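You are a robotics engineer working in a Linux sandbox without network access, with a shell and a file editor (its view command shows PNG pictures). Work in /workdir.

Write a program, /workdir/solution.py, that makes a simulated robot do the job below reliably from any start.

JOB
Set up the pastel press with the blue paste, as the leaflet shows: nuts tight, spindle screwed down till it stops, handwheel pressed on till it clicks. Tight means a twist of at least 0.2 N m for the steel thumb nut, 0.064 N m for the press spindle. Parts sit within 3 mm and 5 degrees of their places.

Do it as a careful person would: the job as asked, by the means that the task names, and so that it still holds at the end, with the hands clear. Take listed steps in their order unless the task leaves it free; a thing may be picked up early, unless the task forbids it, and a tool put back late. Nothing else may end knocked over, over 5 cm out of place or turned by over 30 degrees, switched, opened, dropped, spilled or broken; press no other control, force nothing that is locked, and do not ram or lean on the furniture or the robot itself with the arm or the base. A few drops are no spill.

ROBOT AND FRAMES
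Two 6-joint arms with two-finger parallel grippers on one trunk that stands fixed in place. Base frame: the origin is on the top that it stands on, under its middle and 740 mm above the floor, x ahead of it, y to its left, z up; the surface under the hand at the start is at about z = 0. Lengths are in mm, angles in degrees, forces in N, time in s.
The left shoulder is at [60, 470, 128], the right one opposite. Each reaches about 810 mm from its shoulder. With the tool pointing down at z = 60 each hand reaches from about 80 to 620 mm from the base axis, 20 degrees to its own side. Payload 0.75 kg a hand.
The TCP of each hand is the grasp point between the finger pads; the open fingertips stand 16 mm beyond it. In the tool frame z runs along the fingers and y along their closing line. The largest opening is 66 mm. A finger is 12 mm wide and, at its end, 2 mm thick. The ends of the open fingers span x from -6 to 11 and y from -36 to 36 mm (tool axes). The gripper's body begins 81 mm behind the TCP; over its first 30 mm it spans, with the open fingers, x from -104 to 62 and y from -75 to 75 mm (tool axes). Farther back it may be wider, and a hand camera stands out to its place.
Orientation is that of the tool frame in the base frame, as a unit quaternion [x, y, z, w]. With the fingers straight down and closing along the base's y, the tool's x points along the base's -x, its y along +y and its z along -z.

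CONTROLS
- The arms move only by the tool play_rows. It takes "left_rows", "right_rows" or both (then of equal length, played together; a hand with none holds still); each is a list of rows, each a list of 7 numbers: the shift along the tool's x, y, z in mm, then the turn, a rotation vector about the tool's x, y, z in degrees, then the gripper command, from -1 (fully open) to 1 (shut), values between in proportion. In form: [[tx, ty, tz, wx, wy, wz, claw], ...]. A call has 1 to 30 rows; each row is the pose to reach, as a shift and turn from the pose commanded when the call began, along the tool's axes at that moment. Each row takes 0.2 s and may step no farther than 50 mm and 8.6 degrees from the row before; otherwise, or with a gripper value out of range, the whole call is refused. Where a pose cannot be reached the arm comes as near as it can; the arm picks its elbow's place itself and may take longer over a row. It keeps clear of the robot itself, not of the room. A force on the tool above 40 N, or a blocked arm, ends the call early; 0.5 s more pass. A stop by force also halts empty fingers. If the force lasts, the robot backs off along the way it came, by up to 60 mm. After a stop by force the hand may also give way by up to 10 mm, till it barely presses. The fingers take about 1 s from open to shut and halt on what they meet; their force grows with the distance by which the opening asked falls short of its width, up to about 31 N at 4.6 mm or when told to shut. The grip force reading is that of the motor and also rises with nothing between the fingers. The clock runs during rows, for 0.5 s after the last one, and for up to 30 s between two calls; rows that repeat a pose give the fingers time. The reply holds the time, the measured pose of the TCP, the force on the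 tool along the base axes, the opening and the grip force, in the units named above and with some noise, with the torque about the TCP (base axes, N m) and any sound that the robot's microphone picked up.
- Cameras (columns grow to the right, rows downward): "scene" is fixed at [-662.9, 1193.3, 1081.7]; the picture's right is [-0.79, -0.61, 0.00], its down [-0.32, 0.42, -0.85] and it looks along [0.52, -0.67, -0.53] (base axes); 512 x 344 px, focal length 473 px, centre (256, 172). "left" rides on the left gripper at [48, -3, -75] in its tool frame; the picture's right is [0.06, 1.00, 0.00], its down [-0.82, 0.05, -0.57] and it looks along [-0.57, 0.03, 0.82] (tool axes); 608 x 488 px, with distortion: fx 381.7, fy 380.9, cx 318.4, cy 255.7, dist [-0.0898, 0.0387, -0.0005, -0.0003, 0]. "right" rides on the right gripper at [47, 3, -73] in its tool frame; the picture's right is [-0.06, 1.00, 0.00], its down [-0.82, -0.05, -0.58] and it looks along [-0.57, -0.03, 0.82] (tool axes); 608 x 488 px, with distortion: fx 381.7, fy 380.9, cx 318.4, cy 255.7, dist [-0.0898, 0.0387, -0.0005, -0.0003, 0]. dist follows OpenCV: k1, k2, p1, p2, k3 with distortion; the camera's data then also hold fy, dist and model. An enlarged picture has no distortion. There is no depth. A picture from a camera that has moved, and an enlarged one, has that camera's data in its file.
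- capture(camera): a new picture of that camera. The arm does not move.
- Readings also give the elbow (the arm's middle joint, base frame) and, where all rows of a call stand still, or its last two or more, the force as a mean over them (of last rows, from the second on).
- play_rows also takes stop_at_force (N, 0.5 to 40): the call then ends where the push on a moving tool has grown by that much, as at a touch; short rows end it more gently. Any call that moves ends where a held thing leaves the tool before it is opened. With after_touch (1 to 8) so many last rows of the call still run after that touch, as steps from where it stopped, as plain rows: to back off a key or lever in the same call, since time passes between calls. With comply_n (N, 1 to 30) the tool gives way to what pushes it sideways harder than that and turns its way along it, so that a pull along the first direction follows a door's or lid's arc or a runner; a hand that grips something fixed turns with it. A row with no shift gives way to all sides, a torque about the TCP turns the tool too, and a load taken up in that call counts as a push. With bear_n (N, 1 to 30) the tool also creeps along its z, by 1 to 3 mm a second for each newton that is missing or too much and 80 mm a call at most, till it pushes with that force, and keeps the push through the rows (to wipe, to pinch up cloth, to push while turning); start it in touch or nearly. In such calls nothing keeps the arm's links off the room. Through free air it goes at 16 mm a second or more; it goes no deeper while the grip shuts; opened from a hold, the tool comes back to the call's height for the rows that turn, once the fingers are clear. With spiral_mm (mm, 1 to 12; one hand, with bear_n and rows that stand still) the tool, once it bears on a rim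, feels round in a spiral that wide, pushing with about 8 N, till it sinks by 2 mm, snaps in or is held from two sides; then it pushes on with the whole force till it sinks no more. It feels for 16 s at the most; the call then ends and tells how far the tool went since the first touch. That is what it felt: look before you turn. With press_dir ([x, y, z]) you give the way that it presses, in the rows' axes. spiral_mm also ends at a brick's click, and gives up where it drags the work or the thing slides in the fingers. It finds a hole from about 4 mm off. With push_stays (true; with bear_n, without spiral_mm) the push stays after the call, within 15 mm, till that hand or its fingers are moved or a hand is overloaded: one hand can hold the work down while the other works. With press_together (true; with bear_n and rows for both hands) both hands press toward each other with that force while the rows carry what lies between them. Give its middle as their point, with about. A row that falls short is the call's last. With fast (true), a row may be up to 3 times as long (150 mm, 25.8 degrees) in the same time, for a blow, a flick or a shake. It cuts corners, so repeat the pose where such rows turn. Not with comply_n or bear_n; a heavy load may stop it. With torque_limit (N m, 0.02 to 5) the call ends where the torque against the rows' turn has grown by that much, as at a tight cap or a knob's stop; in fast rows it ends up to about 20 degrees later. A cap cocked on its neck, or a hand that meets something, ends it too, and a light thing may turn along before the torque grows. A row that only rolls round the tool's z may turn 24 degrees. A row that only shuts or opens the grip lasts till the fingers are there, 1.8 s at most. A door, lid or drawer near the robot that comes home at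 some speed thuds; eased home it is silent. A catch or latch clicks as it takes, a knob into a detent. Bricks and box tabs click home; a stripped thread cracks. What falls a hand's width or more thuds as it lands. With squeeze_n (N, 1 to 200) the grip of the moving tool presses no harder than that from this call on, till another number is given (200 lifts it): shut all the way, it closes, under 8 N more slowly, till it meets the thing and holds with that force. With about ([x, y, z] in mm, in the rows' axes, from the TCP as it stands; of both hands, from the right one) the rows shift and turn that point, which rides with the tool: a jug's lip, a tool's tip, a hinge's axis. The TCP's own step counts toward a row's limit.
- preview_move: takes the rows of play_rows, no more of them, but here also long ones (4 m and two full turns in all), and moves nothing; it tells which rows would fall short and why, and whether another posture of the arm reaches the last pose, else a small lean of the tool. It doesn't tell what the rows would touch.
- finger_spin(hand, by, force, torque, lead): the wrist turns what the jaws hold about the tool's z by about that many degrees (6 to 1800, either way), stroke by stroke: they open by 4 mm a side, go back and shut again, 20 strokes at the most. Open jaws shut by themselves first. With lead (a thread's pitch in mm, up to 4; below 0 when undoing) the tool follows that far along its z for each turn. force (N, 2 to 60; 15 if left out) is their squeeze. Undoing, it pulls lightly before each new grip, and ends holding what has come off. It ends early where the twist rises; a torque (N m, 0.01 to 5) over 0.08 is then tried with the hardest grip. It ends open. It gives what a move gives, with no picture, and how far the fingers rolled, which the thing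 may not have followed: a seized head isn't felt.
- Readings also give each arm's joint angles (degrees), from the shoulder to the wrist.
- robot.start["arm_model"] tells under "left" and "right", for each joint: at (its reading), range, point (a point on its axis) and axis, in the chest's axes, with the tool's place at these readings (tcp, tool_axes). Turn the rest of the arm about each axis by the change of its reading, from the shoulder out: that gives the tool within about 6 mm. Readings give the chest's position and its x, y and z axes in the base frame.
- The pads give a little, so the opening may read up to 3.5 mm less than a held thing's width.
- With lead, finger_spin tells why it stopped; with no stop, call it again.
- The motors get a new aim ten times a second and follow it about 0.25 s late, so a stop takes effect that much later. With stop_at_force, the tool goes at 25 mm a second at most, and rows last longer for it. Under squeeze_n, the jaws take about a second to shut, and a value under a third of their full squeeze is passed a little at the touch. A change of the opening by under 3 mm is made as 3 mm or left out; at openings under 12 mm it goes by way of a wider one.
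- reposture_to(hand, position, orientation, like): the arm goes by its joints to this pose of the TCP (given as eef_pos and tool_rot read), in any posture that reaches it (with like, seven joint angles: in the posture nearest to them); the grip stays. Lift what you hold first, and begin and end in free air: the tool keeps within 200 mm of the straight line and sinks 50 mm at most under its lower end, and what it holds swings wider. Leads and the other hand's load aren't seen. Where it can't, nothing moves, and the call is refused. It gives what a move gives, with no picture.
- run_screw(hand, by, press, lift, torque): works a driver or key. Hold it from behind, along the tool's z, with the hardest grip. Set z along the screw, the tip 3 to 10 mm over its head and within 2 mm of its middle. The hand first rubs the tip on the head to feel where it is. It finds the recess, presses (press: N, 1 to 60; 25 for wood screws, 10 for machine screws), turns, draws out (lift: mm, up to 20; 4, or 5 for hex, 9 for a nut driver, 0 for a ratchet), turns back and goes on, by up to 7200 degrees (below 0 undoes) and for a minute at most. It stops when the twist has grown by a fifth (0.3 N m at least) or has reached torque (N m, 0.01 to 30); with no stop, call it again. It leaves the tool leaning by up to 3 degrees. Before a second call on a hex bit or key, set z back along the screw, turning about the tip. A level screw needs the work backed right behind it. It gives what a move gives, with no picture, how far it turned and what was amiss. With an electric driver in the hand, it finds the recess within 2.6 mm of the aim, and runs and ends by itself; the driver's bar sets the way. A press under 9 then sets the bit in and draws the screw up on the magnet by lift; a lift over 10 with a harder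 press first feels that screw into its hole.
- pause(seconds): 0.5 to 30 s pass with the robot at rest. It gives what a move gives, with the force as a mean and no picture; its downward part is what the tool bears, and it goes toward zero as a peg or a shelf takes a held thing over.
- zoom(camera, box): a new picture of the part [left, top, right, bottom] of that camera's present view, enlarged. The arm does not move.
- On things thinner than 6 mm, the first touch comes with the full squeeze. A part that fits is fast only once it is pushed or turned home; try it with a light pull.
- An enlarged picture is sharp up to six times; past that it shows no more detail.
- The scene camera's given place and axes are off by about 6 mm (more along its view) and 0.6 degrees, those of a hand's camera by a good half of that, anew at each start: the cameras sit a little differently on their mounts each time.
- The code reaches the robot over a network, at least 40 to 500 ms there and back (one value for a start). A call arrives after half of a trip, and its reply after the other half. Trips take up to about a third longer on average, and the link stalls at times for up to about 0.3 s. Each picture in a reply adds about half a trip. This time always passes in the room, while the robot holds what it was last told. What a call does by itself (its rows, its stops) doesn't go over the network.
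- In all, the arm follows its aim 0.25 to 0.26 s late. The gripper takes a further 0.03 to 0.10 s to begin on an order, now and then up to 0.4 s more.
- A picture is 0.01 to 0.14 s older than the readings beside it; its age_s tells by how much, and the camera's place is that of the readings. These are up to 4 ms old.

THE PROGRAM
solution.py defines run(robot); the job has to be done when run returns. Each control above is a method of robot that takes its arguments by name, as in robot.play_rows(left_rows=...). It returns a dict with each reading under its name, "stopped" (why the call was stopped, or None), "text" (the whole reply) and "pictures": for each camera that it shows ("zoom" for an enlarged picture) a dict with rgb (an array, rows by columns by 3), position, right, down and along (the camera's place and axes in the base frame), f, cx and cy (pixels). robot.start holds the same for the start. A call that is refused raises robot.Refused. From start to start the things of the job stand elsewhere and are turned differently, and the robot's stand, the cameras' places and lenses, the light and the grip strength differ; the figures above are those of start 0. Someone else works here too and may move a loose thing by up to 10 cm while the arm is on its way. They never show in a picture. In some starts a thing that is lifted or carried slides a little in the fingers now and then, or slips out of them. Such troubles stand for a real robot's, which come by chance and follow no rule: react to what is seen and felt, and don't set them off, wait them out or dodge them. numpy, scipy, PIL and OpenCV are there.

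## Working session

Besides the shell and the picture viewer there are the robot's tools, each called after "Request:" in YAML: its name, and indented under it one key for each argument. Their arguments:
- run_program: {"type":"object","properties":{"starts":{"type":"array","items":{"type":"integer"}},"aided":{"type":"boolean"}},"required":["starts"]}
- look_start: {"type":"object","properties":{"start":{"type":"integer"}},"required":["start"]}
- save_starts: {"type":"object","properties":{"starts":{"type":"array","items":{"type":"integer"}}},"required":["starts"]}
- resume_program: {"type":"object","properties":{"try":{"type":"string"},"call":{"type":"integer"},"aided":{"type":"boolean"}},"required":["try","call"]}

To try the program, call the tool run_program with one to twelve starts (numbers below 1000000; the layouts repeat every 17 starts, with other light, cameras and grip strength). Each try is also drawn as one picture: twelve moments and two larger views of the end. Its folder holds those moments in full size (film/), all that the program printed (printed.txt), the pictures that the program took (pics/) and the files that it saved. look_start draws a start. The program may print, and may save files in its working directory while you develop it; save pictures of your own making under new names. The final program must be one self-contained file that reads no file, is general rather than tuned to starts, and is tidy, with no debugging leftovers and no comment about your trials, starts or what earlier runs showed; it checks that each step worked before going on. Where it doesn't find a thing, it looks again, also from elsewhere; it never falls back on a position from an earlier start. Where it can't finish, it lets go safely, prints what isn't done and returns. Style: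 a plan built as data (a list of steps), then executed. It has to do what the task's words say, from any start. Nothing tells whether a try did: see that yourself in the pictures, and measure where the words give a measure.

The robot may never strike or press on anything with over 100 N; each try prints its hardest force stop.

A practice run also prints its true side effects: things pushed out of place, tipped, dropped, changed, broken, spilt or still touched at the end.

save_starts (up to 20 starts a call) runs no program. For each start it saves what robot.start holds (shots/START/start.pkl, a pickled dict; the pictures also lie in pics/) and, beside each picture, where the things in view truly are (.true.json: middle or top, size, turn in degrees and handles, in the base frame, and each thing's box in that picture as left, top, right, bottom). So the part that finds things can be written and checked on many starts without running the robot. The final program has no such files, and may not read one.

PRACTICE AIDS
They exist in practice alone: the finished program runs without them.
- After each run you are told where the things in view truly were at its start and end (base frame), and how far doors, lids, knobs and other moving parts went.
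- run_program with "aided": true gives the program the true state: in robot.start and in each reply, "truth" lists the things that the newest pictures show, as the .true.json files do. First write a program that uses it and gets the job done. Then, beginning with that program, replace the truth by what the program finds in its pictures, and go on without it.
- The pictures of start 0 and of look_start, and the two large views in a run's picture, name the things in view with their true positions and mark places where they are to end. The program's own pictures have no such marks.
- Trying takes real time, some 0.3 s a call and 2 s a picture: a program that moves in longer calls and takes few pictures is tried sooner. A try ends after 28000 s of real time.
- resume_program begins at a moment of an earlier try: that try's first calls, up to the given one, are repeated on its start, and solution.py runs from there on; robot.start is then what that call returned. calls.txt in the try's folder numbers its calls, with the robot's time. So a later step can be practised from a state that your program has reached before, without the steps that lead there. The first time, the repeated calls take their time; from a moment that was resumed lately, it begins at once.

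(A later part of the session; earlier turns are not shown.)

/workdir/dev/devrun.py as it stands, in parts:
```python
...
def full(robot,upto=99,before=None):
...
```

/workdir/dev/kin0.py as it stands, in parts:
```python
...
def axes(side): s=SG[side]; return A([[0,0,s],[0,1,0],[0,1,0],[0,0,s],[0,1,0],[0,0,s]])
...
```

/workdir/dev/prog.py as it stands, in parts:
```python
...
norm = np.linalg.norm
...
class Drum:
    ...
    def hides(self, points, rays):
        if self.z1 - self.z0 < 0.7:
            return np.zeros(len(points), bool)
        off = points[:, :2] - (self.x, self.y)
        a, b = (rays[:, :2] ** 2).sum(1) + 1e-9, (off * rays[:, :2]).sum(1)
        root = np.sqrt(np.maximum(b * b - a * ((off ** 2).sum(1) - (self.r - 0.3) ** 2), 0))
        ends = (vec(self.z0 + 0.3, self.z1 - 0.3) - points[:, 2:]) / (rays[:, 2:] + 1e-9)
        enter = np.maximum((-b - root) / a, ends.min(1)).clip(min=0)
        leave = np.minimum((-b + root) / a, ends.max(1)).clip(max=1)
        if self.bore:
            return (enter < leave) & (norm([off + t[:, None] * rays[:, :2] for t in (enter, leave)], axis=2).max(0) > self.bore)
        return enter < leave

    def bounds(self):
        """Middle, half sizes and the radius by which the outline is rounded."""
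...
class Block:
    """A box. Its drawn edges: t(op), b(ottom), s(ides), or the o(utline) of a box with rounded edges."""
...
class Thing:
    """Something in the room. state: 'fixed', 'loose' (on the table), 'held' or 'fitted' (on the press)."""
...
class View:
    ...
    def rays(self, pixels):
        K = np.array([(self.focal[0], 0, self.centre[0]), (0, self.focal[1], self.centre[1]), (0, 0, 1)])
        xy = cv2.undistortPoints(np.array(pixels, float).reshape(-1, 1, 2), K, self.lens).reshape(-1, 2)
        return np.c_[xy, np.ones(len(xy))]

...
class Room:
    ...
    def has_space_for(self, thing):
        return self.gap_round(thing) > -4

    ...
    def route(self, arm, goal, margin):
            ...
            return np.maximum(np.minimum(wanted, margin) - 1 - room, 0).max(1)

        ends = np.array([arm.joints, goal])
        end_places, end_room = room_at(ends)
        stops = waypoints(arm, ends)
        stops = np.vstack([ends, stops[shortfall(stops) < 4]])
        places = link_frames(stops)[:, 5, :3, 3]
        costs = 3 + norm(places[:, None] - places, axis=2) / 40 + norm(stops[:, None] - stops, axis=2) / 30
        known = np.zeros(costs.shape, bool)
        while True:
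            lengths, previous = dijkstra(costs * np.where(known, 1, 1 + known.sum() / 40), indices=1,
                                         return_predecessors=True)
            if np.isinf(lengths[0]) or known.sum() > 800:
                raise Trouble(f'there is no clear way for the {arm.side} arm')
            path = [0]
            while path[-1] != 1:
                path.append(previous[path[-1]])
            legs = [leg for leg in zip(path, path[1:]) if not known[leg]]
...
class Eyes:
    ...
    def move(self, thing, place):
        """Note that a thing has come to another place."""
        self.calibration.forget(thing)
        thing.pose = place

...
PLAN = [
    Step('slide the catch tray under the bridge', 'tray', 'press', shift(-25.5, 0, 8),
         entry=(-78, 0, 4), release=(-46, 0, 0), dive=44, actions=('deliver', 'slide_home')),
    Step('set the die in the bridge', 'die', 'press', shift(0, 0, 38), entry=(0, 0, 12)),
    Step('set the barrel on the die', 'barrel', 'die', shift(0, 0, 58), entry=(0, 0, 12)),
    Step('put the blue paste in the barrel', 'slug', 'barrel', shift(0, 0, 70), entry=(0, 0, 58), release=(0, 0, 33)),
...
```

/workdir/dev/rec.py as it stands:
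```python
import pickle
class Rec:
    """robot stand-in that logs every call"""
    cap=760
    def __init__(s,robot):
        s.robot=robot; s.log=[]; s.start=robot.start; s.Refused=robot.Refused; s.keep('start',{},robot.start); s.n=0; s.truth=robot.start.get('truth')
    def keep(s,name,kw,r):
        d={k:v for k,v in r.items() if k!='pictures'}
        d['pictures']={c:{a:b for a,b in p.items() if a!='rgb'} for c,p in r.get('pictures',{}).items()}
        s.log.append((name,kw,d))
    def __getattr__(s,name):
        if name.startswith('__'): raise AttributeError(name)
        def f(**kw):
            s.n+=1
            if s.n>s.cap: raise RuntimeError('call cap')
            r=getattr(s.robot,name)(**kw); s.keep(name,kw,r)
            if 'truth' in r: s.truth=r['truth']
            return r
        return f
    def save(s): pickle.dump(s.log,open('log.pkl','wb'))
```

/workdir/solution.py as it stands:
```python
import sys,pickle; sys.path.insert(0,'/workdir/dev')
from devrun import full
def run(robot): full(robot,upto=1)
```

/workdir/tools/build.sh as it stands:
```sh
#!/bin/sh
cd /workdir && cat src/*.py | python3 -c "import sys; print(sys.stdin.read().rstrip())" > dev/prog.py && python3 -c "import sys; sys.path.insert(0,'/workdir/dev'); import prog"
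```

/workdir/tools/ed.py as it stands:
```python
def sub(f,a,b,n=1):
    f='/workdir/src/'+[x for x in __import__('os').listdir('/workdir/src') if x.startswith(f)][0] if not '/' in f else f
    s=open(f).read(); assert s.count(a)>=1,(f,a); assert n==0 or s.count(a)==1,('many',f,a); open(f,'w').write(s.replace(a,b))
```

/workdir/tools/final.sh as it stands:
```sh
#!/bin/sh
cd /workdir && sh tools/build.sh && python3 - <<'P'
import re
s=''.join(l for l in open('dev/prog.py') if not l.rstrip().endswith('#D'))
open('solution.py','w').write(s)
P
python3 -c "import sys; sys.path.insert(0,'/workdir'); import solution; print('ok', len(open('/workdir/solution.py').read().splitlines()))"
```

```bash
cd /workdir && cat src/60_eyes.py src/65_plan.py
```

```text
# ---------------------------------------------------------------- finding things

DOWN = pose(np.diag([-1.0, 1.0, -1.0]))
SURVEY = [*(vec(waist, 12, 55, 0, 78, 160) for waist in (38, 56, 74)),
          *(vec(waist, -12, 82, 0, 80, 160) for waist in (96, 76, 57, 38, 19, -4))]
TABLE, BACK_LEFT, BACK_RIGHT = ((-130, 720), (-680, 620)), ((330, 660), (-400, 780)), ((400, 800), (-880, 0))
CELL = 2.5


def own_side(arm, joints):
    """A posture of the right arm, mirrored for the left one."""
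    return joints * arm.signs


def face_filter(face, yaw):
    """A filter that answers 1 where a face is all of its colour and what lies round it is not."""
    reach = np.ceil((np.hypot(face.x, face.y) + face.radius + 12) / CELL)
    x, y = np.mgrid[-reach:reach + 1, -reach:reach + 1] * CELL
    local = abs(np.dstack([x, y]) @ turn(0, 0, yaw)[:2, :2]) - (face.x, face.y)
    outside = norm(np.maximum(local, 0), axis=-1) + np.minimum(local.max(-1), 0) - face.radius
    outside = np.maximum(outside, face.hole - np.hypot(x, y))
    within, around = outside <= 0, (outside > 1.5) & (outside < 10)
    return (within / within.sum() - around / around.sum()).astype(np.float32)


def likely_places(kinds, views, window, faces=FACES, blockers=lambda view: []):
    """For each kind, the places on the table whose colours suit it, best first, each with the filter's answer."""
    xs, ys = (low + CELL * np.arange(4 * int((high - low) / CELL / 4)) for low, high in window)
    sums = {kind: np.zeros((2, len(xs), len(ys)), np.float32) for kind in kinds}
    for view in views:
        for kind in sums:
            sums[kind] += view.from_above(faces[kind].colour, xs, ys, faces[kind].height, blockers(view))
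    places = {kind: [] for kind in sums}
    for kind, (coloured, weight) in sums.items():
        face, shares = faces[kind], coloured / (weight + 0.02)
        yaws = [0] if face.radius else range(0, 90 if face.x == face.y else 180, 6)
        if face.colour == 'table':
            yaws, shares = np.arange(-30, 31, 1.5), ramp(shares, 0.7, 0.3)
        answers = np.array([cv2.filter2D(shares, -1, face_filter(face, yaw), borderType=cv2.BORDER_REPLICATE)
                            for yaw in yaws])
        best = answers.max(0)
        while len(places[kind]) < 20 and best.max() > 0.25:
            i, j = np.unravel_index(best.argmax(), best.shape)
            places[kind].append((standing(kind, xs[i], ys[j], yaws[answers[:, i, j].argmax()]), best[i, j]))
            cv2.circle(best, (int(j), int(i)), int((20 + 0.3 * max(face.x, face.y)) / CELL), 0, -1)
    return places


def evidence(fit):
    """How far a fit is better than one that comes by chance."""
    return (fit.score - 0.35) * np.sqrt(fit.count)


class Eyes:
    """Looks with the hands' cameras, and keeps the room and the calibration up to date."""

    def __init__(self, arms, room):
        self.arms, self.room = arms, room
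        self.calibration = Calibration(arm.model for arm in arms)
        self.missing = []
        self.chance = np.random.default_rng(0)

    @property
    def press(self):
        return self.calibration.things[0]

    def look(self, arm):
        view = arm.look()
        if arm.held:
            arm.held.pose = view.tool @ arm.hold
        view.robot = [thing for thing in self.room.obstacles(arm) if thing.kind == 'arm']
        return view

    def look_from(self, arm, joints, margin=28.0):
        self.room.travel(arm, joints, margin)
        return self.look(arm)

    def blockers(self, view, but=None):
        """All that may hide something in a view, as solids with their pose in the camera's frame."""
        back = inv(view.camera)
        things = [thing for thing in self.room.things + view.robot if thing is not but and thing.kind != 'unseen']
        return [(view.fingers, inv(view.model.mount))] + [(thing.solids, back @ thing.pose) for thing in things]

    def sight(self, view, thing, least=0.6):
        """Fit a thing's outline where the view should show it, and learn from that. Tells whether it was there."""
        self.calibration.include(thing)
        fit = view.align(thing.solids, *self.calibration.expect(view, thing), self.blockers(view, thing))
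        log('sight', thing.kind, fit.score, fit.count, untwist(pose(thing.pose[:3, :3]) @ inv(thing.pose) @ view.camera @ fit.pose @ pose(thing.pose[:3, :3].T)))  #D
        show(view, thing.solids, fit.pose)  #D
        if fit.score >= least and fit.count >= 25:
            self.calibration.add(view, thing, fit)
            return True
        return False

    def sight_fingers(self, view):
        """Learn how the camera sits on the hand. Tells whether the fingers were made out."""
        guess, doubt = self.calibration.expect(view, None)
        fit = max((view.align(view.fingers, shift(0, 0, depth) @ guess, doubt, []) for depth in range(-16, 17, 2)),
                  key=lambda fit: fit.score)
        if fit.score > 0.9:
            self.calibration.add(view, None, fit)
        return fit.score > 0.9

    def sight_held(self, view, arm):
        """Measure how a part lies in the fingers; it may have slid or swung between them."""
        def guess(slip, swing, spread):
            hold = shift(*PAD + (0, 0, slip)) @ turn(0, swing, 0) @ shift(*-PAD) @ arm.hold
            effect = in_own_axes(hold) @ frame_effect(shift(*PAD), hold[:3, 3]) * spread
            return inv(arm.model.mount) @ hold, effect @ effect.T

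        for widest in (6, 48):
            guesses = [guess(slip, swing, (2, 0.4, 2, 0.4, 3, 0.4))
                       for slip in (0, 4, 8) for swing in range(-widest, widest + 1, 6)]
            fit = view.best_fit(arm.held.solids, [guess(0, 0, (0.8, 0.4, 0.8, 0.3, 0.3, 0.3))] + guesses,
                                self.blockers(view)[:1])
            log('held', arm.held.kind, fit.score, fit.count, untwist(shift(*-PAD) @ arm.model.mount @ fit.pose @ inv(arm.hold) @ shift(*PAD)))  #D
            show(view, arm.held.solids, fit.pose)  #D
            if fit.score > (0.62 if widest < 10 else 0.5):
                arm.hold = arm.model.mount @ fit.pose
                return
        raise Trouble(f'it cannot be seen how the {arm.held.kind} is held')

    def shown(self, view, thing):
        """How many points of a thing's outline a view takes in."""
        return len(view.outline(thing.solids, inv(view.camera) @ thing.pose, self.blockers(view, thing))[0])

    def triangulate(self, thing, guess, spread, views, narrowings=(1, 0.2, 0)):
        """The pose of a thing on which some views agree, given a guess and its spread along and about the room's axes."""
        trial = Thing(thing.kind, guess)
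        effect = in_own_axes(guess) @ frame_effect(shift(*trial.middle), trial.at) * spread
        doubt = effect @ effect.T + 1e-4 * np.eye(6)
        settings = [(view, self.calibration.expect(view, trial)[1], self.blockers(view, thing)) for view in views]
        for narrowing in narrowings:
            normal, fits = np.linalg.inv(doubt), []
            pull = normal @ untwist(inv(trial.pose) @ guess)
            for view, blur, blockers in settings:
                place = inv(view.camera) @ trial.pose
                fits.append(fit := view.align(thing.solids, place, doubt * narrowing + blur, blockers))
                weight = fit.weight * fit.score ** 2 * 20 / max(fit.count, 20)
                weight = weight @ np.linalg.inv(np.eye(6) + blur @ weight)
                normal, pull = normal + weight, pull + weight @ untwist(inv(place) @ fit.pose)
            trial.pose = trial.pose @ twist(np.linalg.solve(normal, pull))
        count = sum(fit.count for fit in fits)
        return Fit(trial.pose, normal, pull, sum(fit.score * fit.count for fit in fits) / max(count, 25), count)

    def identify(self, thing, places, spread, views):
        """The fit for that one of several poses of a thing which the views bear out best."""
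        rough = sorted((self.triangulate(thing, place, spread, views, [1]) for place in places), key=evidence)
        return max((self.triangulate(thing, fit.pose, spread, views) for fit in rough[-5:]), key=evidence)

    def locate(self, thing, others):
        """Where a thing is, near its supposed pose or one of the others, by ever more views; each time with the last."""
        views = [self.look(min(self.arms, key=lambda arm: norm(arm.tool[:3, 3] - thing.at)))]
        for attempt in range(4):
            views = self.look_round(thing, views) if attempt else views
            fit = self.triangulate(thing, thing.pose, vec(1.5, 1.5, 1.5, 1, 1, 2 * (not thing.is_round)), views)
            rival = self.identify(thing, others, vec(3, 3, 3, 5, 5, 4 * (not thing.is_round)), views)
            fit = rival if rival.score > fit.score + 0.12 else fit
            blur = np.sqrt(np.linalg.inv(fit.weight).diagonal()[:3].max())
            log('locate', thing.kind, fit.score, fit.count, blur, fit is rival, untwist(inv(thing.pose) @ fit.pose)); show(views[-1], thing.solids, inv(views[-1].camera) @ fit.pose); log(None, thing, self.press)  #D
            if fit.score > 0.55 and blur < 1.2:
                yield fit.pose, views[-1]

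    def judge(self, thing, views):
        """How well a supposed thing fits the views that show it best; it is moved to where they put it."""
        def shown(view):
            middle = apply(inv(view.camera) @ thing.pose, thing.solids[0].bounds()[:1])
            return self.shown(view, thing) if view.sees(middle, []).all() else 0

        nearest = sorted(views, key=lambda view: norm(view.camera[:3, 3] - thing.at))[:16]
        doubt = vec(2.5, 2.5, 0.4, 0.1, 0.1, 0 if thing.is_round else 3)
        scores, moves = [], []
        for view in sorted(nearest, key=shown)[-4:]:
            guess = inv(view.camera) @ thing.pose
            fit = view.align(thing.solids, guess, np.diag(doubt ** 2), self.blockers(view, thing))
            if fit.count >= 20:
                scores.append(fit.score)
                moves.append(untwist(inv(guess) @ fit.pose))
        if not scores:
            return 0.0
        move = np.median(moves, 0)
        thing.pose = thing.pose @ twist(move * (doubt > 0.5))
        return np.mean(scores * ramp(norm((moves - move)[:, :2], axis=1), 6, 2))

    def find(self, kinds, views):
        """Look through the views for things of these kinds; those that are found are added to the room."""
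        rated = []
        for kind, places in likely_places(kinds, views, TABLE).items():
            places = [(thing, answer) for thing, answer in places if self.room.has_space_for(thing)]
            rated += [(self.judge(thing, views), answer, thing)
                      for thing, answer in places[:3 + kinds.count(kind)] if answer > 0.5 * places[0][1]]
        wanted, found = list(kinds), []
        log('rated', [(t.kind, round(float(sc), 2), round(float(an), 2), t.at[:2].round().tolist()) for sc, an, t in rated])  #D
        for score, answer, thing in sorted(rated, key=lambda entry: -entry[0] - entry[1]):
            if thing.kind in wanted and score > 0.52 and self.room.has_space_for(thing):
                wanted.remove(thing.kind)
                found.append(thing)
                self.room.things.append(thing)
        return found

    def viewpoints(self, arm, target, distance):
        """Postures from which the camera sees a point clear of the fingers."""
        eye = arm.model.mount[:3, 3] + distance * turn(0, -17, 0)[:3, 2]
        outward = shift(*target) @ turn(0, 0, heading(target - SHOULDERS[arm.side]))
        joints = arm.model.joints_for([outward @ turn(side, -lean, 0) @ turn(0, 0, roll) @ DOWN @ shift(*-eye)
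                                       for lean in (0, 20, 40, 55) for side in (-20, 0, 20)
                                       for roll in range(-150, 151, 30)])
        return joints[joint_room(joints) > 3]

    def spot_press(self, view):
        """Fit the press to a view without trusting the camera's pose."""
        count, labels, stats, _ = cv2.connectedComponentsWithStats((view.colours['green'] > 0.5).astype(np.uint8))
        fits, doubt = [], np.diag(vec(14, 14, 10, 2.5, 2.5, 2.5) ** 2)
        for label in 1 + np.argsort(-stats[1:, cv2.CC_STAT_AREA])[:2]:
            ground = view.on_level(np.argwhere(labels == label)[::5, ::-1], 25)
            (x, y), sides, _ = cv2.minAreaRect(ground[:, :2].astype(np.float32))
            if 110 < min(sides) and max(sides) < 290:
                fits += [view.align(SHAPES['press'], inv(view.camera) @ flat(x, y, yaw) @ shift(20, 0, 0), doubt,
                                    self.blockers(view)[:1]) for yaw in range(-15, 16, 5)]
        fit = max(fits, key=lambda fit: fit.score, default=None)
        if fit is None or fit.score < 0.72 or fit.count < 100:
            return False
        if not self.calibration.things:
            seen = view.camera @ fit.pose
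            self.calibration.include(Thing('press', flat(*seen[:2, 3], heading(seen[:, 0])), 'fixed'), spread=300)
            self.room.things.append(self.press)
        self.calibration.add(view, self.press, fit)
        return True

    def calibrate(self, arm):
        """Look at the press from those postures that tell most about the arm's errors."""
        options = np.vstack([self.viewpoints(arm, apply(self.press.pose, (-10, 0, 60)), d) for d in (290, 350)])
        options = options[self.room.clearance(arm, options, OPEN_HAND) > 38]
        views = []
        for _ in range(6):
            def worth(joints):
                effect = self.calibration.predict(arm.model, joints, self.press)[1] / Calibration.SCATTER[:, None]
                news = np.linalg.slogdet(np.eye(6) + effect @ self.calibration.covariance @ effect.T)[1]
                return news / (25 + swing_rows(here, joints))
            here = arm.joints
            views.append(self.look_from(arm, max(options, key=worth), 35))
            if not self.sight(views[-1], self.press):
                self.spot_press(views[-1])
        return views

    def survey(self, kinds):
        """Look over the whole table with both hands, and calibrate them on the way."""
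        unseen = Thing('unseen', np.eye(4), 'fixed', [Block(-200, 900, -900, 900, 0, 185),
                                                      Block(430, 900, -250, 900, 0, 268), Block(700, 900, -900, 900, 0, 900)])
        self.room.things.append(unseen)
        self.room.travel(self.arms[1], REST, 35)
        all_views = []
        for arm in self.arms:
            views = [self.look_from(arm, own_side(arm, joints), 35) for joints in SURVEY]
            any(self.sight_fingers(view) for view in views)
            for view in views:
                self.spot_press(view)
            all_views += views + (self.calibrate(arm) if self.calibration.things else [])
            self.room.travel(arm, REST, 35)
        if {s.model for s in self.calibration.sightings if s.thing} != {arm.model for arm in self.arms}:
            raise Trouble('the press was not seen')
        self.room.things.remove(unseen)
        for leaflet, _ in likely_places(['leaflet'], all_views, BACK_LEFT)['leaflet'][:1]:
            self.room.things.append(leaflet)
        self.room.things.append(Thing('wall', self.press.pose, 'fixed', [Block(425, 900, -900, 900, 0, 900)]))
        self.find(kinds, all_views)
        for tub, answer in likely_places(['tub'], all_views, BACK_RIGHT)['tub']:
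            self.room.things += [tub] * bool(answer > 0.48 and self.room.has_space_for(tub))

    def move(self, thing, place):
        """Note that a thing has come to another place."""
        self.calibration.forget(thing)
        thing.pose = place

    def lose(self, thing):
        """Note that a thing is no longer where it was."""
        self.calibration.forget(thing)
        self.room.things.remove(thing)
        self.missing.append(thing)
        thing.state = 'lost'

    def look_round(self, thing, views, distance=170):
        """The views of a thing so far and, if an arm can take it, one more from another side."""
        def cost(view):
            sides = np.array([other.camera[:3, 3] - spot for other in (view, *views)])
            sides /= norm(sides, axis=1, keepdims=True)
            worth = 60 * norm(sides[1:] - sides[0], axis=1).min(initial=0.9) + 25 * np.log(self.shown(view, thing) + 5)
            return swing_rows(here, view.joints) + self.chance.uniform(0, 12) - worth

        spot = thing.middle
        arms = sorted(self.arms, key=lambda arm: norm(spot - SHOULDERS[arm.side]) + 0.3 * norm(spot - arm.tool[:3, 3]))
        for farther, arm in product((15 * len(views), 90, 150), arms):
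            options, here = self.viewpoints(arm, spot, distance + farther), arm.joints
            options = options[self.room.clearance(arm, options, OPEN_HAND, self.arms) > 30]
            if len(options):
                costs = [cost(arm.imagine(joints)) for joints in options] + arm.wariness(options)
                self.room.park(but=arm)
                arm.set_jaws(WIDE_OPEN)
                return views + [self.look_from(arm, options[np.argmin(costs)])]
        return views

    def suspects(self, kind, views, spot, reach):
        """Things of a kind, upright or fallen, that the views' colours suggest near a spot; the likeliest first."""
        window = np.add.outer(spot[:2], (-reach, reach))
        places = [entry for faces in (FACES, FALLEN_FACES) if kind in faces
                  for entry in likely_places([kind], views, window, faces, self.blockers)[kind]]
        places.sort(key=lambda entry: -entry[1])
        return [thing for thing, _ in places if self.room.gap_round_circle(thing.at, 6) > 0][:3]

    def examine(self, thing):
        """Look at a suspected thing from near by. If it is there, it is added to the room just as it lies."""
        views = self.look_round(thing, self.look_round(thing, []))
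        places = [place for near in self.suspects(thing.kind, views, thing.at, 100) for place in ways_to_lie(near)]
        if not places:
            return False
        fit = self.identify(thing, places, vec(5, 5, 0.3, 2, 2, 7 if thing.is_round else 4), views)
        log('examine', thing.kind, thing.at, fit.score, fit.count, tilt(fit.pose), fit.pose[:3, 3])  #D
        thing.pose = fit.pose
        if fit.score > 0.58 and evidence(fit) > (4.3 if self.room.has_space_for(thing) else 9):
            self.room.things.append(thing)
        return thing in self.room.things

    def search(self, kind, near):
        """Look for a thing near a spot, and from there on all over the table, and that twice."""
        grid = [vec(x, y, 0) for x in np.arange(TABLE[0][0] + 110, TABLE[0][1], 200)
                for y in np.arange(TABLE[1][0] + 100, TABLE[1][1], 220)]
        views, tried = [], []
        for spot in 2 * ([near] * 3 + sorted(grid, key=lambda spot: norm(spot - near))):
            area = Thing('area', shift(*spot), 'fixed', [ring(radius, 10) for radius in (30, 70, 130)])
            views = self.look_round(area, views[-2:], 320)
            for thing in self.suspects(kind, views, spot, 240) if len(views) > 1 else []:
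                if all(norm(thing.at - place) > 30 for place in tried[-8:]):
                    tried.append(thing.at)
                    if self.examine(thing):
                        return
        raise Impasse(f'no {kind} is to be seen')

    def loose(self, kind):
        """The loose things of a kind, once all that is missing has been found."""
        while self.missing:
            self.search(self.missing[0].kind, self.missing[0].at * (1, 1, 0))
            del self.missing[0]
        if not self.room.all(kind, 'loose'):
            self.search(kind, self.press.at)
        return self.room.all(kind, 'loose')


# ---------------------------------------------------------------- the plan

# seat: the pose in which the part ends, in the press's frame; onto: the thing that centres it there. Counted from
# the seat, the hand leads the part from entry to release; dive: how far it may enter nose down, to clear other parts.
# actions: the methods of Fitter that do the step.
Step = namedtuple('Step', 'title kind onto seat entry release dive actions', defaults=[(0, 0, 0), 0, ('deliver',)])
PLAN = [
    Step('slide the catch tray under the bridge', 'tray', 'press', shift(-25.5, 0, 8),
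         entry=(-78, 0, 4), release=(-46, 0, 0), dive=44, actions=('deliver', 'slide_home')),
    Step('set the die in the bridge', 'die', 'press', shift(0, 0, 38), entry=(0, 0, 12)),
    Step('set the barrel on the die', 'barrel', 'die', shift(0, 0, 58), entry=(0, 0, 12)),
    Step('put the blue paste in the barrel', 'slug', 'barrel', shift(0, 0, 70), entry=(0, 0, 58), release=(0, 0, 33)),
    Step('set the piston on the paste', 'piston', 'barrel', shift(0, 0, 116), entry=(0, 0, 12)),
    Step('set the yoke on the posts', 'yoke', 'press', flat(0, 0, 90, SHOULDER_Z), entry=(0, 0, 28)),
    Step('tighten the right thumb nut', 'nut', 'press', shift(0, -POST_Y, 170),
         entry=(0, 0, 14), release=(0, 0, 7.7), actions=('deliver', 'screw_down')),
    Step('tighten the left thumb nut', 'nut', 'press', shift(0, POST_Y, 170),
         entry=(0, 0, 14), release=(0, 0, 7.7), actions=('deliver', 'screw_down')),
    Step('screw the spindle down till it stops', 'spindle', 'yoke', shift(0, 0, 149),
         entry=(0, 0, 29), release=(0, 0, 10.5), actions=('deliver', 'screw_down')),
    Step('press the handwheel on till it clicks', 'handwheel', 'spindle', shift(0, 0, 210),
         entry=(0, 0, 12), release=(0, 0, 1.5), actions=('deliver', 'press_home')),
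]

# How high above its foot the fingertips hold each part, the squeeze in N of those that are soft, and those that are
# too heavy for an arm at full stretch.
TIPS = {'tray': 3, 'die': 22.5, 'barrel': 48, 'slug': 32, 'piston': 20, 'yoke': 3, 'nut': 5, 'spindle': 45,
        'handwheel': 3.5}
SQUEEZES = {'slug': 6}
HEAVY = {'barrel'}

# tight: the least twist in N m. The spindle's is above the 0.064 that is asked, since it has to reach its stop too.
Thread = namedtuple('Thread', 'pitch tight')
THREADS = {'nut': Thread(1.25, 0.2), 'spindle': Thread(1.75, 0.14)}
```

```bash
cd /workdir && cat src/70_reach.py; cat dev/devrun.py tmp/sol_dev.py; ls runs | tail -20
```

```text
# ---------------------------------------------------------------- choosing hand and grip

PAD, FINGERTIP = vec(1, 0, 10), vec(3.7, 0, 16.3)
FINGER_ENDS = np.array([point for point in finger_points(0) if point[2] > -20])
LEANS = (0, 10, -10, 20, -20, 32, -32, 45, -45, 58, -58)
Way = namedtuple('Way', 'cost place', defaults=(np.inf, None))
Move = namedtuple('Move', 'cost arm hold start end', defaults=(np.inf, None, None, None, None))
Stroke = namedtuple('Stroke', 'cost arm grasp angle', defaults=(np.inf, None, None, 0))


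def leaning(lean):
    """The pose of a tool that leans about its closing line, with its pads round the origin."""
    return turn(0, lean, 0) @ DOWN @ shift(*-PAD)


def holds(kind, along=0.0):
    """The ways to hold a part for fitting, so far along it, each as a cost and the part's pose in the tool's frame."""
    tools = [shift(along, 0, 0) @ leaning(lean) for lean in LEANS]
    return [(abs(lean) / 2, inv(raised(tool, TIPS[kind] - lowest(tool, finger_points(0)))))
            for lean, tool in zip(LEANS, tools)]


def rim_holds(thing):
    """The ways to hold a fallen part by its widest piece, or else by its longest, in the same form."""
    axis, floor = heading(thing.pose[:, 2 if thing.is_round else 0]), thing.points[:, 2].min() + 2.5
    pieces = {max(thing.solids, key=lambda solid: solid.z1 - solid.z0): 25, thing.solids[0]: 0}
    tools = [(pieces[piece], shift(*apply(thing.pose, piece.bounds()[0])) @ turn(0, 0, axis + half) @ leaning(lean))
             for piece in reversed(pieces) for half in (0, 180) for lean in (0, 25, -25, 44, -44, 56, -56)]
    return [(cost, inv(raised(tool, max(floor - lowest(tool, finger_points(0)), 0))) @ thing.pose)
            for cost, tool in tools]


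def grip_width(thing, hold):
    """How wide a thing is between the pads."""
    levels = apply(inv(hold), FINGER_ENDS)[:, 2]
    pinched = [solid for solid in thing.solids if solid.z1 > levels.min() and solid.z0 < levels.max()]
    return np.ptp(apply(hold, hull(pinched or thing.solids))[:, 1])


def approach_opening(thing, hold):
    return min(max(grip_width(thing, hold) + 16, np.ptp(apply(hold, hull(thing.solids))[:, 1]) + 8), WIDE_OPEN)


def alike(thing, place):
    """All the poses in which a thing fills the same space as at the given one."""
    return np.array([place @ turn(0, 0, yaw) for yaw in range(0, 360, 12 if thing.is_round else 180)])


def rocked(thing, place, angle):
    """The pose of a long thing that is tipped about one of its long lower edges."""
    edge = shift(0, -np.sign(angle) * thing.solids[0].bounds()[1][1], 0)
    return place @ edge @ turn(angle, 0, 0) @ inv(edge)


class Planner:
    """Chooses the hand, the hold and the turn of a part with which both ends of a move are within easy reach."""

    def __init__(self, room):
        self.room = room

    def easiest(self, arm, thing, places, paths, fingers, extra_costs=0):
        """The best of several poses of a thing, given for each the poses that the tool has to pass."""
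        joints = arm.model.joints_for(np.stack(paths, 1))
        slack = joint_room(joints).min(1)
        costs = (40 * ramp(slack, 16, 0) ** 2 + 30 * ramp(joints[:, 0, 2], 50, 28) + arm.wariness(joints[:, 0])
                 + abs(joints[:, 0, 3:] - (0, 75, 0)) @ (0.04, 0.04, 0.01) + extra_costs)
        if thing.kind in HEAVY:
            costs += 80 * ramp(gravity_torques(joints[:, 0])[:, 1], 9.6, 10)
        costs[(slack < 2) | (np.ptp(joints, axis=1).max(1) > 70)] = np.inf
        costs[(lowest(paths[0], fingers) < 1.5) | (lowest(paths[0], HAND_POINTS) < 4)] = np.inf
        best, hand = Way(), hand_with(fingers)
        for index in np.argsort(costs):
            if costs[index] >= best.cost:
                break
            gap = self.room.clearance(arm, joints[index], hand, (thing, *self.room.arms)).min()
            cost = costs[index] + 70 * ramp(gap, 18, 0) ** 2
            if gap > 2 and cost < best.cost:
                best = Way(cost, places[index])
        return best

    def from_above(self, arm, thing, hold, places, extra_costs):
        """The best of several poses of a thing to come down to, and to rise from."""
        paths = [raised(places @ inv(hold), up) @ shift(0, 0, -back)
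                 for up, back in ((0, 0), (20, 0), (50, 0), (25, 45), (0, 90))]
        return self.easiest(arm, thing, places, paths, finger_points(approach_opening(thing, hold)), extra_costs)

    def on_table(self, arm, thing, hold, place, rocks=(0,)):
        """The easiest way to take a thing from a place, or to leave it there; the jaws may rock it by some angles."""
        places = np.vstack([alike(thing, rocked(thing, place, angle)) for angle in rocks])
        slope = abs((places @ inv(hold))[:, 2, 1])
        return self.from_above(arm, thing, hold, places, np.where(slope < 0.4, 280 * slope, np.inf))

    def on_spot(self, arm, thing, hold, spot):
        """The easiest way to leave a thing on a free spot: upright, so that it rights itself, or on its side."""
        axis, on_side = np.cross(UP, hold[2, :3]), min(FALLEN_TILTS[thing.kind], key=lambda angle: abs(angle - 85))
        angles = np.unique([*np.linspace(0, RIGHTING[thing.kind], 5), on_side] if norm(axis) > 0.3 else [0])
        tilted = [resting(thing.kind, 0, 0, turn(*angle * axis / max(norm(axis), 0.3))).pose for angle in angles]
        tools = tilted @ inv(hold)
        falls = np.maximum(2.5 - lowest(tools, finger_points(approach_opening(thing, hold))),
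                           9 - lowest(tools, HAND_POINTS)).clip(min=0)
        costs = np.where(falls < 22, angles + 2 * falls, np.inf)
        places = [flat(*spot, yaw, fall) @ place for place, fall in zip(tilted, falls) for yaw in range(0, 360, 15)]
        return self.from_above(arm, thing, hold, np.array(places), costs.repeat(24))

    def lead_in(self, step, share):
        """The move that takes a part from its seat to its release, and on by a share of the way to its entry."""
        press, nose = self.room.all('press')[0].pose, shift(*Thing(step.kind, step.seat).points.max(0))
        offset = step.release + share * np.subtract(step.entry, step.release)
        return press @ shift(*offset) @ nose @ turn(0, share * step.dive, 0) @ inv(press @ nose)

    def on_press(self, arm, thing, hold, step):
        """The easiest way to lead a part to its seat."""
        places = alike(thing, self.room.all('press')[0].pose @ step.seat)
        paths = [raised(self.lead_in(step, share), up) @ places @ inv(hold)
                 for share, up in ((0, 0), (0.5, 0), (1, 0), (1, 20))]
        fingers = finger_points(grip_width(thing, hold) + 9)
        return self.easiest(arm, thing, places, paths + [paths[0] @ shift(0, 0, -35)], fingers[fingers[:, 2] < 5])

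    def way_in(self, step):
        """A step with the least dive that clears the other parts well; if none will do, also the part in the way."""
        def gap(trial, things):
            moves = [self.lead_in(trial, share) for share in np.linspace(0, 1, 5)]
            swept = np.vstack([apply(raised(move, up), points) for move in moves for up in (0, 15, 30, 45)])
            return distances(things, swept).min()

        part = Thing(step.kind, self.room.all('press')[0].pose @ step.seat)
        points = part.points
        others = [thing for kind in TIPS if kind != step.kind for thing in self.room.all(kind, 'loose')]
        trials = [step._replace(dive=dive) for dive in range(0, step.dive + 1, 11)]
        for trial in sorted(trials, key=lambda trial: -min(gap(trial, others), 18)):
            ways = (self.on_press(arm, part, hold, trial) for _, hold in holds(step.kind) for arm in self.room.arms)
            if gap(trial, others) > 11 and any(way.cost < np.inf for way in ways):
                return trial, None
        near = [thing for thing in others if gap(trials[0], [thing]) < FAR]
        return trials[0], min(near, key=lambda thing: gap(trials[0], [thing]), default=None)

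    def best_move(self, thing, choice, finish):
        """The best move of a thing, with a choice of holds, to where finish(arm, thing, hold) finds a way."""
        best, rocks = Move(), (0,) if thing.is_round or tilt(thing.pose) > 3 else (0, 6, -6, 12, -12, 20, -20)
        for cost, hold in choice:
            for arm in self.room.arms:
                end = finish(arm, thing, hold) if cost < best.cost else Way()
                begin = self.on_table(arm, thing, hold, thing.pose, rocks) if cost + end.cost < best.cost else Way()
                if cost + begin.cost + end.cost < best.cost:
                    best = Move(cost + begin.cost + end.cost, arm, hold, begin.place, end.place)
        return best

    def free_spots(self, thing):
        """Spots on the table with room for a thing, out of the other parts' way in; first those towards the press."""
        press, radius = self.room.all('press')[0], norm(thing.points - thing.middle, axis=1).max()
        entering = [Thing(step.kind, self.lead_in(step, 1) @ press.pose @ step.seat) for step in PLAN
                    if not self.room.all(step.kind, 'fitted')]
        grid = np.array([(x, y, 40.0) for x in range(100, 520, 45) for y in range(-360, 361, 45)])
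        grid = grid[distances(entering, grid) > min(radius + 50, 75), :2]
        for spot in sorted(grid, key=lambda spot: norm(spot - thing.at[:2]) + norm(spot - press.at[:2])):
            if self.room.gap_round_circle(spot, radius, (thing,)) > 25:
                yield spot

    def aside(self, thing, first_move, finish):
        """The move, as first_move finds it for a way to end, that brings a thing to where it can be finished from."""
        moves = []
        for spot in islice(self.free_spots(thing), 60):
            move = first_move(partial(self.on_spot, spot=spot))
            if move.arm:
                upright = tilt(move.end) < RIGHTING[thing.kind] + 1
                left = Thing(thing.kind, flat(*spot, heading(move.end[:, 0])) if upright else move.end)
                then = min(self.best_move(left, holds(thing.kind), finish).cost, np.inf if upright else 200)
                moves += [move._replace(cost=move.cost + then)] * bool(then < np.inf)
            if len(moves) == 4:
                break
        return min(moves, key=lambda move: move.cost, default=Move())

    def best_stroke(self, thing, step):
        """The arm, first grasp and angle of the strokes that screw a part down soonest."""
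        best = Stroke()
        for cost, hold in holds(thing.kind):
            if cost >= best.cost:
                break
            fingers = finger_points(approach_opening(thing, hold))
            hand = hand_with(fingers[fingers[:, 2] < 5])
            grasps = np.array([turn(0, 0, -yaw) @ inv(hold) for yaw in range(0, 720, 10)])
            for arm in self.room.arms:
                low, high = (arm.model.joints_for(raised(thing.pose, up) @ grasps)
                             for up in (step.seat[2, 3] - thing.at[2], 22))
                free = (joint_room(low) > 8) & (joint_room(high) > 3)
                free[free] = self.room.clearance(arm, low[free], hand, (thing, *self.room.arms)) > 5
                length, wary = 0, cost + arm.wariness(low).max() / 3
                for i in range(1, len(grasps)):
                    length = length + 1 if free[i - 1:i + 1].all() and abs(low[i] - low[i - 1]).max() < 25 else 0
                    if length >= 5 and wary + 400 / length < best.cost:
                        best = Stroke(wary + 400 / length, arm, grasps[i - length], 10 * length)
        return best

    def best_push(self, thing):
        """The arm and grasp with which the shut fingers bear most squarely on top of a part."""
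        moves = []
        for lean in LEANS[:7]:
            hold = inv(shift(0, 0, np.ptp(thing.points[:, 2])) @ turn(0, lean, 0) @ DOWN @ shift(*-FINGERTIP))
            places = alike(thing, thing.pose)
            for arm in self.room.arms:
                way = self.easiest(arm, thing, places, [raised(places, up) @ inv(hold) for up in (0, 30)],
                                   finger_points(0))
                moves.append(Move(abs(lean) + way.cost + norm(arm.tool[:3, 3] - thing.at) / 60, arm, hold, way.place))
        return min(moves, key=lambda move: move.cost)


import sys; sys.path[:0]=['/workdir/dev','/workdir/tools']
from prog import *
import prog, hooks, traceback, shutil
from hooks import log, checkpoint
from rec import Rec
def full(robot,upto=99,before=None):
    shutil.copy('/workdir/dev/prog.py','prog_used.txt')
    r=Rec(robot); hooks.S.update(rec=r,on=True)
    try:
        if r.start['clock']>1:
            f=hooks.restore(r)
            for a in f.arms: a.anchored=False
        else:
            f=Fitter(r); f.next=0
            f.eyes.survey(['holder']+[s.kind for s in PLAN]); checkpoint(f,'survey')
        if before: before(f)
        while f.next<min(upto,len(PLAN)):
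            f.carry_out(PLAN[f.next]); f.next+=1; checkpoint(f,'done %d %s'%(f.next,PLAN[f.next-1].kind))
        f.room.park(); log('FINISHED',f.arms[0].readings['clock'])
    except Exception: log('FAILED',traceback.format_exc())
    finally: r.save()
import sys; sys.path.insert(0,'/workdir/dev')
from devrun import full
def run(robot): full(robot)
035_start57
036_start48
036_start49
036_start50
036_start51
036_start53
037_start51
038_start51
039_start48
039_start50
039_start51
039_start53
039_start58
039_start65
039_start67
039_start68
039_start70
039_start75
039_start82
039_start87
```

```bash
cd /workdir && sh tools/final.sh && awk 'length>120{print FILENAME":"FNR": "length": "$0}' solution.py; cat tools/ed.py; grep -n "^$" -A0 solution.py | awk -F: '{if($1==p+1){c++}else{c=1}; if(c>2)print "3 blanks at",$1; p=$1}'; sed -n 1,30p solution.py
```

```text
ok 2097
solution.py:149: 128:             return (enter < leave) & (norm([off + t[:, None] * rays[:, :2] for t in (enter, leave)], axis=2).max(0) > self.bore)
solution.py:224: 122:         return np.array([(x, self.sign * (self.opening / 2 + y), z) for z in (16, 10, 3, -5, -14, -24, -35, -46, -56, -66)
solution.py:1095: 121:         """For each posture, how far the forearm and the hand are from all things, and the hand's body from the table."""
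solution.py:1135: 124:                 costs[a, b] = costs[b, a] = costs[a, b] + (2 * lack if lack < min(12, end_room[:, 0].min() + 3) else np.inf)
solution.py:1293: 122:         """The pose of a thing on which some views agree, given a guess and its spread along and about the room's axes."""
solution.py:1317: 121:         """Where a thing is, near its supposed pose or one of the others, by ever more views; each time with the last."""
solution.py:1412: 126:                                                       Block(430, 900, -250, 900, 0, 268), Block(700, 900, -900, 900, 0, 900)])
def sub(f,a,b,n=1):
    f='/workdir/src/'+[x for x in __import__('os').listdir('/workdir/src') if x.startswith(f)][0] if not '/' in f else f
    s=open(f).read(); assert s.count(a)>=1,(f,a); assert n==0 or s.count(a)==1,('many',f,a); open(f,'w').write(s.replace(a,b))
"""Set up the pastel press with the blue paste, in the leaflet's order.

The arms' readings are off by degrees, so both arms are first calibrated on the press itself.
Every part is then found by colour, measured by fitting its outline, and put in place by the
steps listed in PLAN. Lengths are in mm, angles in degrees, poses are 4 x 4 matrices.
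"""
from collections import namedtuple
from contextlib import suppress
from dataclasses import dataclass, field
from functools import lru_cache, partial
from itertools import islice, product

import cv2
import numpy as np
from scipy.linalg import block_diag
from scipy.sparse.csgraph import dijkstra
from scipy.spatial.transform import Rotation


class Trouble(Exception):
    """Something did not go as intended; the step may be tried again."""


class Impasse(Exception):
    """The job cannot be finished."""


# ---------------------------------------------------------------- geometry

UP = np.array([0.0, 0.0, 1.0])
```

```bash
cd /workdir && cp -r src tmp/src_v3_pre && cat > tmp/tidy1.py <<'P'
import sys; sys.path.insert(0,'/workdir/tools')
from ed import sub
sub('10', """        if self.bore:
            return (enter < leave) & (norm([off + t[:, None] * rays[:, :2] for t in (enter, leave)], axis=2).max(0) > self.bore)
        return enter < leave
""", """        if self.bore:
            farthest = norm([off + t[:, None] * rays[:, :2] for t in (enter, leave)], axis=2).max(0)
            return (enter < leave) & (farthest > self.bore)
        return enter < leave
""")
sub('10', """        return np.array([(x, self.sign * (self.opening / 2 + y), z) for z in (16, 10, 3, -5, -14, -24, -35, -46, -56, -66)
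""", """        return np.array([(x, self.sign * (self.opening / 2 + y), z)
                         for z in (16, 10, 3, -5, -14, -24, -35, -46, -56, -66)
""")
sub('55', '"""For each posture, how far the forearm and the hand are from all things, and the hand\'s body from the table."""',
 '"""For each posture, how far forearm and hand are from all things, and the hand\'s body from the table."""')
sub('55', """                costs[a, b] = costs[b, a] = costs[a, b] + (2 * lack if lack < min(12, end_room[:, 0].min() + 3) else np.inf)
""", """                costs[a, b] = costs[b, a] = costs[a, b] + (2 * lack if lack < bearable else np.inf)
""")
sub('55', """        known = np.zeros(costs.shape, bool)
""", """        known, bearable = np.zeros(costs.shape, bool), min(12, end_room[:, 0].min() + 3)
""")
sub('60', '"""The pose of a thing on which some views agree, given a guess and its spread along and about the room\'s axes."""',
 '"""The pose of a thing on which some views agree, given a guess and its spread in the room\'s axes."""')
sub('60', '"""Where a thing is, near its supposed pose or one of the others, by ever more views; each time with the last."""',
 '"""Where a thing is, near its supposed pose or one of the others, by ever more views; and the last view."""')
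sub('60', """        unseen = Thing('unseen', np.eye(4), 'fixed', [Block(-200, 900, -900, 900, 0, 185),
                                                      Block(430, 900, -250, 900, 0, 268), Block(700, 900, -900, 900, 0, 900)])
""", """        unseen = Thing('unseen', np.eye(4), 'fixed', UNSEEN)
""")
sub('60', """CELL = 2.5
""", """CELL = 2.5

# The space that the arms keep out of until they have looked at it.
UNSEEN = [Block(-200, 900, -900, 900, 0, 185), Block(430, 900, -250, 900, 0, 268), Block(700, 900, -900, 900, 0, 900)]
""")
sub('60', """        wanted, found = list(kinds), []
""", """        wanted = list(kinds)
""")
sub('60', """                found.append(thing)
                self.room.things.append(thing)
        return found
""", """                self.room.things.append(thing)
""")
sub('60', """            self.room.things += [tub] * bool(answer > 0.48 and self.room.has_space_for(tub))
""", """            if answer > 0.48 and self.room.has_space_for(tub):
                self.room.things.append(tub)
""")
sub('70', """                moves += [move._replace(cost=move.cost + then)] * bool(then < np.inf)
""", """                if then < np.inf:
                    moves.append(move._replace(cost=move.cost + then))
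""")
P
python3 tmp/tidy1.py && sh tools/final.sh && awk 'length>120{print FILENAME":"FNR": "length": "$0}' solution.py; cat tmp/t9.py; cat dev/droprun.py; cat tools/lg.sh tools/ev.sh
```

```text
ok 2101
import sys; sys.path.insert(0,'dev')
from world import *
import prog
class A(Arm):
    joints=property(lambda s:s.q); opening=property(lambda s:s.w)
for k in map(int,sys.argv[1:]):
    arms,room=world(k); pl=Planner(room); out=[]; t0=time.time()
    for a in arms: a.__class__=A; a.q=REST; a.w=66
    d=lambda m:'--' if m.arm is None else '%s%d c%d'%(m.arm.side[0],round(180-tilt(m.hold))*np.sign(m.hold[0,2]),m.cost)
    for st in PLAN:
        st,hind=pl.way_in(st)
        if st.dive or hind: out.append(" [dive %d %s]"%(st.dive,hind and hind.kind))
        c=room.all(st.kind,'loose'); P=room.all('press')[0].pose
        m,th=min(((pl.best_move(th,holds(st.kind),partial(pl.on_press,step=st)),th) for th in c),key=lambda e:e[0].cost)
        out.append(' '+st.kind[:3]+':'+d(m))
        if m.arm is None:
            fin=partial(pl.on_press,step=st); m=pl.aside(th,partial(pl.best_move,th,holds(st.kind)),fin); out.append('>'+d(m)+str(m.end[:2,3] if m.arm else ''))
        th.pose,th.state=P@shift(*st.release)@st.seat,'fitted'
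        if 'slide_home' in st.actions: out.append('/'+d(pl.best_move(th,holds('tray',44)+holds('tray',-44),partial(pl.on_table,place=raised(P@st.seat,1.5)))))
        if 'screw_down' in st.actions: s=pl.best_stroke(th,st); out.append('/--' if s.arm is None else '/%s%d:%d'%(s.arm.side[0],round(180-tilt(s.grasp)),s.angle))
        if 'press_home' in st.actions: out.append('/'+d(pl.best_push(th)))
        th.pose=P@st.seat
    print(k,PRESS[k],''.join(out),'%.1fs'%(time.time()-t0))
import sys; sys.path[:0]=['/workdir/dev','/workdir/tools']
from prog import *
import hooks, pickle
from hooks import log, checkpoint, KIND
from devrun import full
def drop(f,arm,rng,most=70):
    """carry the held part over a free place, tilt it and open the fingers while moving"""
    th=arm.held
    for _ in range(400):
        spot=th.at*(1,1,0)+np.r_[rng.uniform(-90,90,2),0]
        if not(60<spot[0]<520 and abs(spot[1])<480) or f.room.gap_round(Thing('s',shift(*spot),'loose',[Drum(40,0,40)]))<20: continue
        t0=arm.tool; tool=pose(t0[:3,:3],spot+(0,0,rng.uniform(110,160)+30*(not th.is_round)))@turn(rng.uniform(-most,most)*0.7,rng.uniform(-most,most),0)
        end=shift(*rng.uniform(-15,15,2),0)@tool
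        j=arm.model.joints_for([tool,end])
        if joint_room(j).min()>5 and f.room.clearance(arm,j,OPEN_HAND).min()>30 and abs(j[0]-j[1]).max()<15: break
    f.room.travel(arm,j[0])
    arm.held=None; arm.set_jaws(66); arm.line(end,step=6); arm.call('pause',seconds=2)
    th.pose=arm.tool@arm.hold
    f.eyes.lose(th)
    return th
def collect(f):
    rec=hooks.S['rec']; rng=np.random.default_rng(int(abs(rec.start['left_eef_pos'][0])*10)); out=[]
    for th in [t for t in f.room.things if t.kind in TIPS]:
        try:
            move=f.planner.best_move(th,holds(th.kind),lambda *_:Way(0))
            f.pick_up(move,th); drop(f,move.arm,rng)
        except Trouble as t:
            log('TROUBLE',t); f.part=None; f.back_off(PLAN[0])
            if th.state!='lost': 
                for a in f.arms:
                    if a.held: a.held=None; a.jaws(66); f.eyes.lose(th)
                if th.state!='lost': continue
        try:
            near=f.eyes.last_seen[th.kind]; e=dict(kind=th.kind,near=near,wide=[],close=[],things=[(t.kind,t.pose.copy(),t.state,t.solids) for t in f.room.things]); T=None
            for _ in range(3):
                f.eyes.look_at(near,330); e['wide'].append(rec.n)
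                c=[t for t in rec.truth if KIND.get(t['name'])==th.kind and not any(norm(o.at[:2]-t['centre'][:2])<8 for o in f.room.things)]
                T=min(c,key=lambda t:norm(t['centre']-near)) if c else T
            if T is None: log('GONE',th.kind); continue
            ghost=standing(th.kind,*T['centre'][:2],T['yaw']+90*(th.kind=='tray')); ghost.pose=raised(ghost.pose,T['centre'][2]-ghost.middle[2]); views=[]
            for _ in range(3): views=f.eyes.look_round(ghost,views); e['close'].append(rec.n)
            e['truth']=T; out.append(e); log('FELL',th.kind,T['centre'],'tilt',T['tilt'],'yaw',T['yaw'],'far',norm((T['centre']-near)[:2]))
            f.room.things.append(Thing('fallen',flat(*T['centre'][:2],T['yaw']+90*(th.kind=='tray')),'loose',[Drum(30,0,T['foot_top_z'][1])] if th.is_round else th.solids))
            pickle.dump(out,open('fallen.pkl','wb'))
        except Trouble as t: log('TROUBLE',t)
    checkpoint(f,'collected')
def inject(f,chance=0.5):
    rec=hooks.S['rec']; rec.cap=1300; rng=np.random.default_rng(int(abs(rec.start['left_eef_pos'][0])*10))
    todo={k for k in TIPS if k!='tray' and rng.random()<chance+0.25*(k in('barrel','spindle','nut','die'))}; log('TO DROP',todo)
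    orig=Fitter.pick_up
    def pick_up(self,move,thing):
        orig(self,move,thing)
        if thing.kind in todo:
            todo.remove(thing.kind); drop(self,move.arm,rng); log('DROPPED',thing.kind); checkpoint(self,'dropped '+thing.kind)
            raise Trouble('dropped on purpose')
    Fitter.pick_up=pick_up
def slip(f,arm,rng):
    th=arm.held; d=turn(0,0,rng.uniform(0,360))[:3,0]; t0=arm.tool
    a=shift(*d*rng.uniform(0,30)+UP*rng.uniform(0,50))@t0
    if f.room.clearance(arm,arm.model.joints_for([shift(*d*15)@a]),OPEN_HAND).min()<15: d=d*0; a=t0
    arm.line(a); arm.held=None; arm.set_jaws(66); arm.line(shift(*d*15+UP*10)@a,step=4)
    th.pose=arm.tool@arm.hold; f.eyes.lose(th)
def inject2(f):
    rec=hooks.S['rec']; rec.cap=1000; rng=np.random.default_rng(int(abs(rec.start['left_eef_pos'][0])*10))
    todo={'spindle'}|({'barrel'} if rng.random()<.3 else set()); orig=Fitter.pick_up
    def pick_up(self,move,thing):
        orig(self,move,thing)
        if thing.kind in todo:
            todo.remove(thing.kind); (slip if thing.kind=='spindle' else drop)(self,move.arm,rng); log('DROPPED',thing.kind); checkpoint(self,'dropped '+thing.kind)
            raise Trouble('dropped on purpose')
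    Fitter.pick_up=pick_up
#!/bin/sh
# lg.sh RUN from to [exclude-regex]
awk -v a=$2 -v b=$3 '{n=substr($1,2)+0; if($1 ~ /^\[/){on=(n>=a&&n<=b)}; if(on)print}' /workdir/runs/$1/log.txt | grep -Ev "${4:-route}" | sed 's/np.int32//g; s/  */ /g; s/\[ /[/g; s/ \]/]/g' | cut -c1-${W:-200}
#!/bin/sh
# ev.sh RUNPREFIX starts...
r=$1; shift
for s in "$@"; do echo "=== $s"; grep -E "examine|TROUBLE|DROPPED|FAILED|RELAY|Error|Impasse|FINISHED" /workdir/runs/${r}_start$s/log.txt | grep -v "on purpose" | python3 -c "
import sys,re
n=0;last=None
for l in sys.stdin:
    l=re.sub(r' +',' ',l.strip()).replace('[ ','[').replace(' ]',']')
    m=re.match(r'(\[\d+\]) examine (\w+) \[.*?\] ([\d.]+) (\d+) ([\d.]+) (.*)',l)
    if m:
        if float(m[3])<0.5: n+=1; continue
        l='%s ex %s %s/%s tilt %s %s'%m.groups()
    if n: print('   (%d low)'%n); n=0
    if l.split(' ',1)[-1]!=last: print(l[:110])
    last=l.split(' ',1)[-1]
if n: print('   (%d low)'%n)
"; done
```

```bash
cd /workdir && cat > tmp/unused.py <<'P'
import ast,re,collections
s=open('/workdir/solution.py').read()
t=ast.parse(s)
names=collections.Counter(re.findall(r'[A-Za-z_][A-Za-z_0-9]*',re.sub(r'"""(.|\n)*?"""','',s)))
for n in ast.walk(t):
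    if isinstance(n,(ast.FunctionDef,ast.ClassDef)) and names[n.name]<2: print('unused def',n.name)
    if isinstance(n,(ast.Import,ast.ImportFrom)):
        for a in n.names:
            if names[a.asname or a.name]<2: print('unused import',a.name)
for n in t.body:
    if isinstance(n,ast.Assign):
        for x in ast.walk(n.targets[0]):
            if isinstance(x,ast.Name) and names[x.id]<2: print('unused global',x.id)
for f in ast.walk(t):
    if isinstance(f,ast.FunctionDef):
        loads={x.id for x in ast.walk(f) if isinstance(x,ast.Name) and isinstance(x.ctx,ast.Load)}
        stores={x.id for x in ast.walk(f) if isinstance(x,ast.Name) and isinstance(x.ctx,ast.Store)}|{a.arg for a in f.args.args}
        for u in stores-loads-{'_','self'}: print('unused local',f.name,u)
attrs=collections.Counter((x.attr,isinstance(x.ctx,ast.Load)) for x in ast.walk(t) if isinstance(x,ast.Attribute))
for (a,l),c in attrs.items():
    if not l and (a,True) not in attrs: print('unused attr',a)
P
python3 tmp/unused.py
```

```text
unused def run
unused def __post_init__
unused local edges eye
unused local edges step
unused local spot_press count
```

```bash
cd /workdir && python3 - <<'P'
import sys; sys.path.insert(0,'/workdir/tools')
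from ed import sub
sub('60', "count, labels, stats, _ = cv2.connectedComponentsWithStats", "_, labels, stats, _ = cv2.connectedComponentsWithStats")
P
sh tools/build.sh && cat > solution.py <<'P'
import sys; sys.path.insert(0,'/workdir/dev')
from devrun import full
import prog
def run(robot):
    prog.PLAN[0]=prog.PLAN[0]._replace(dive=0)
    full(robot,upto=1)
P
```

```text
(no output)
```

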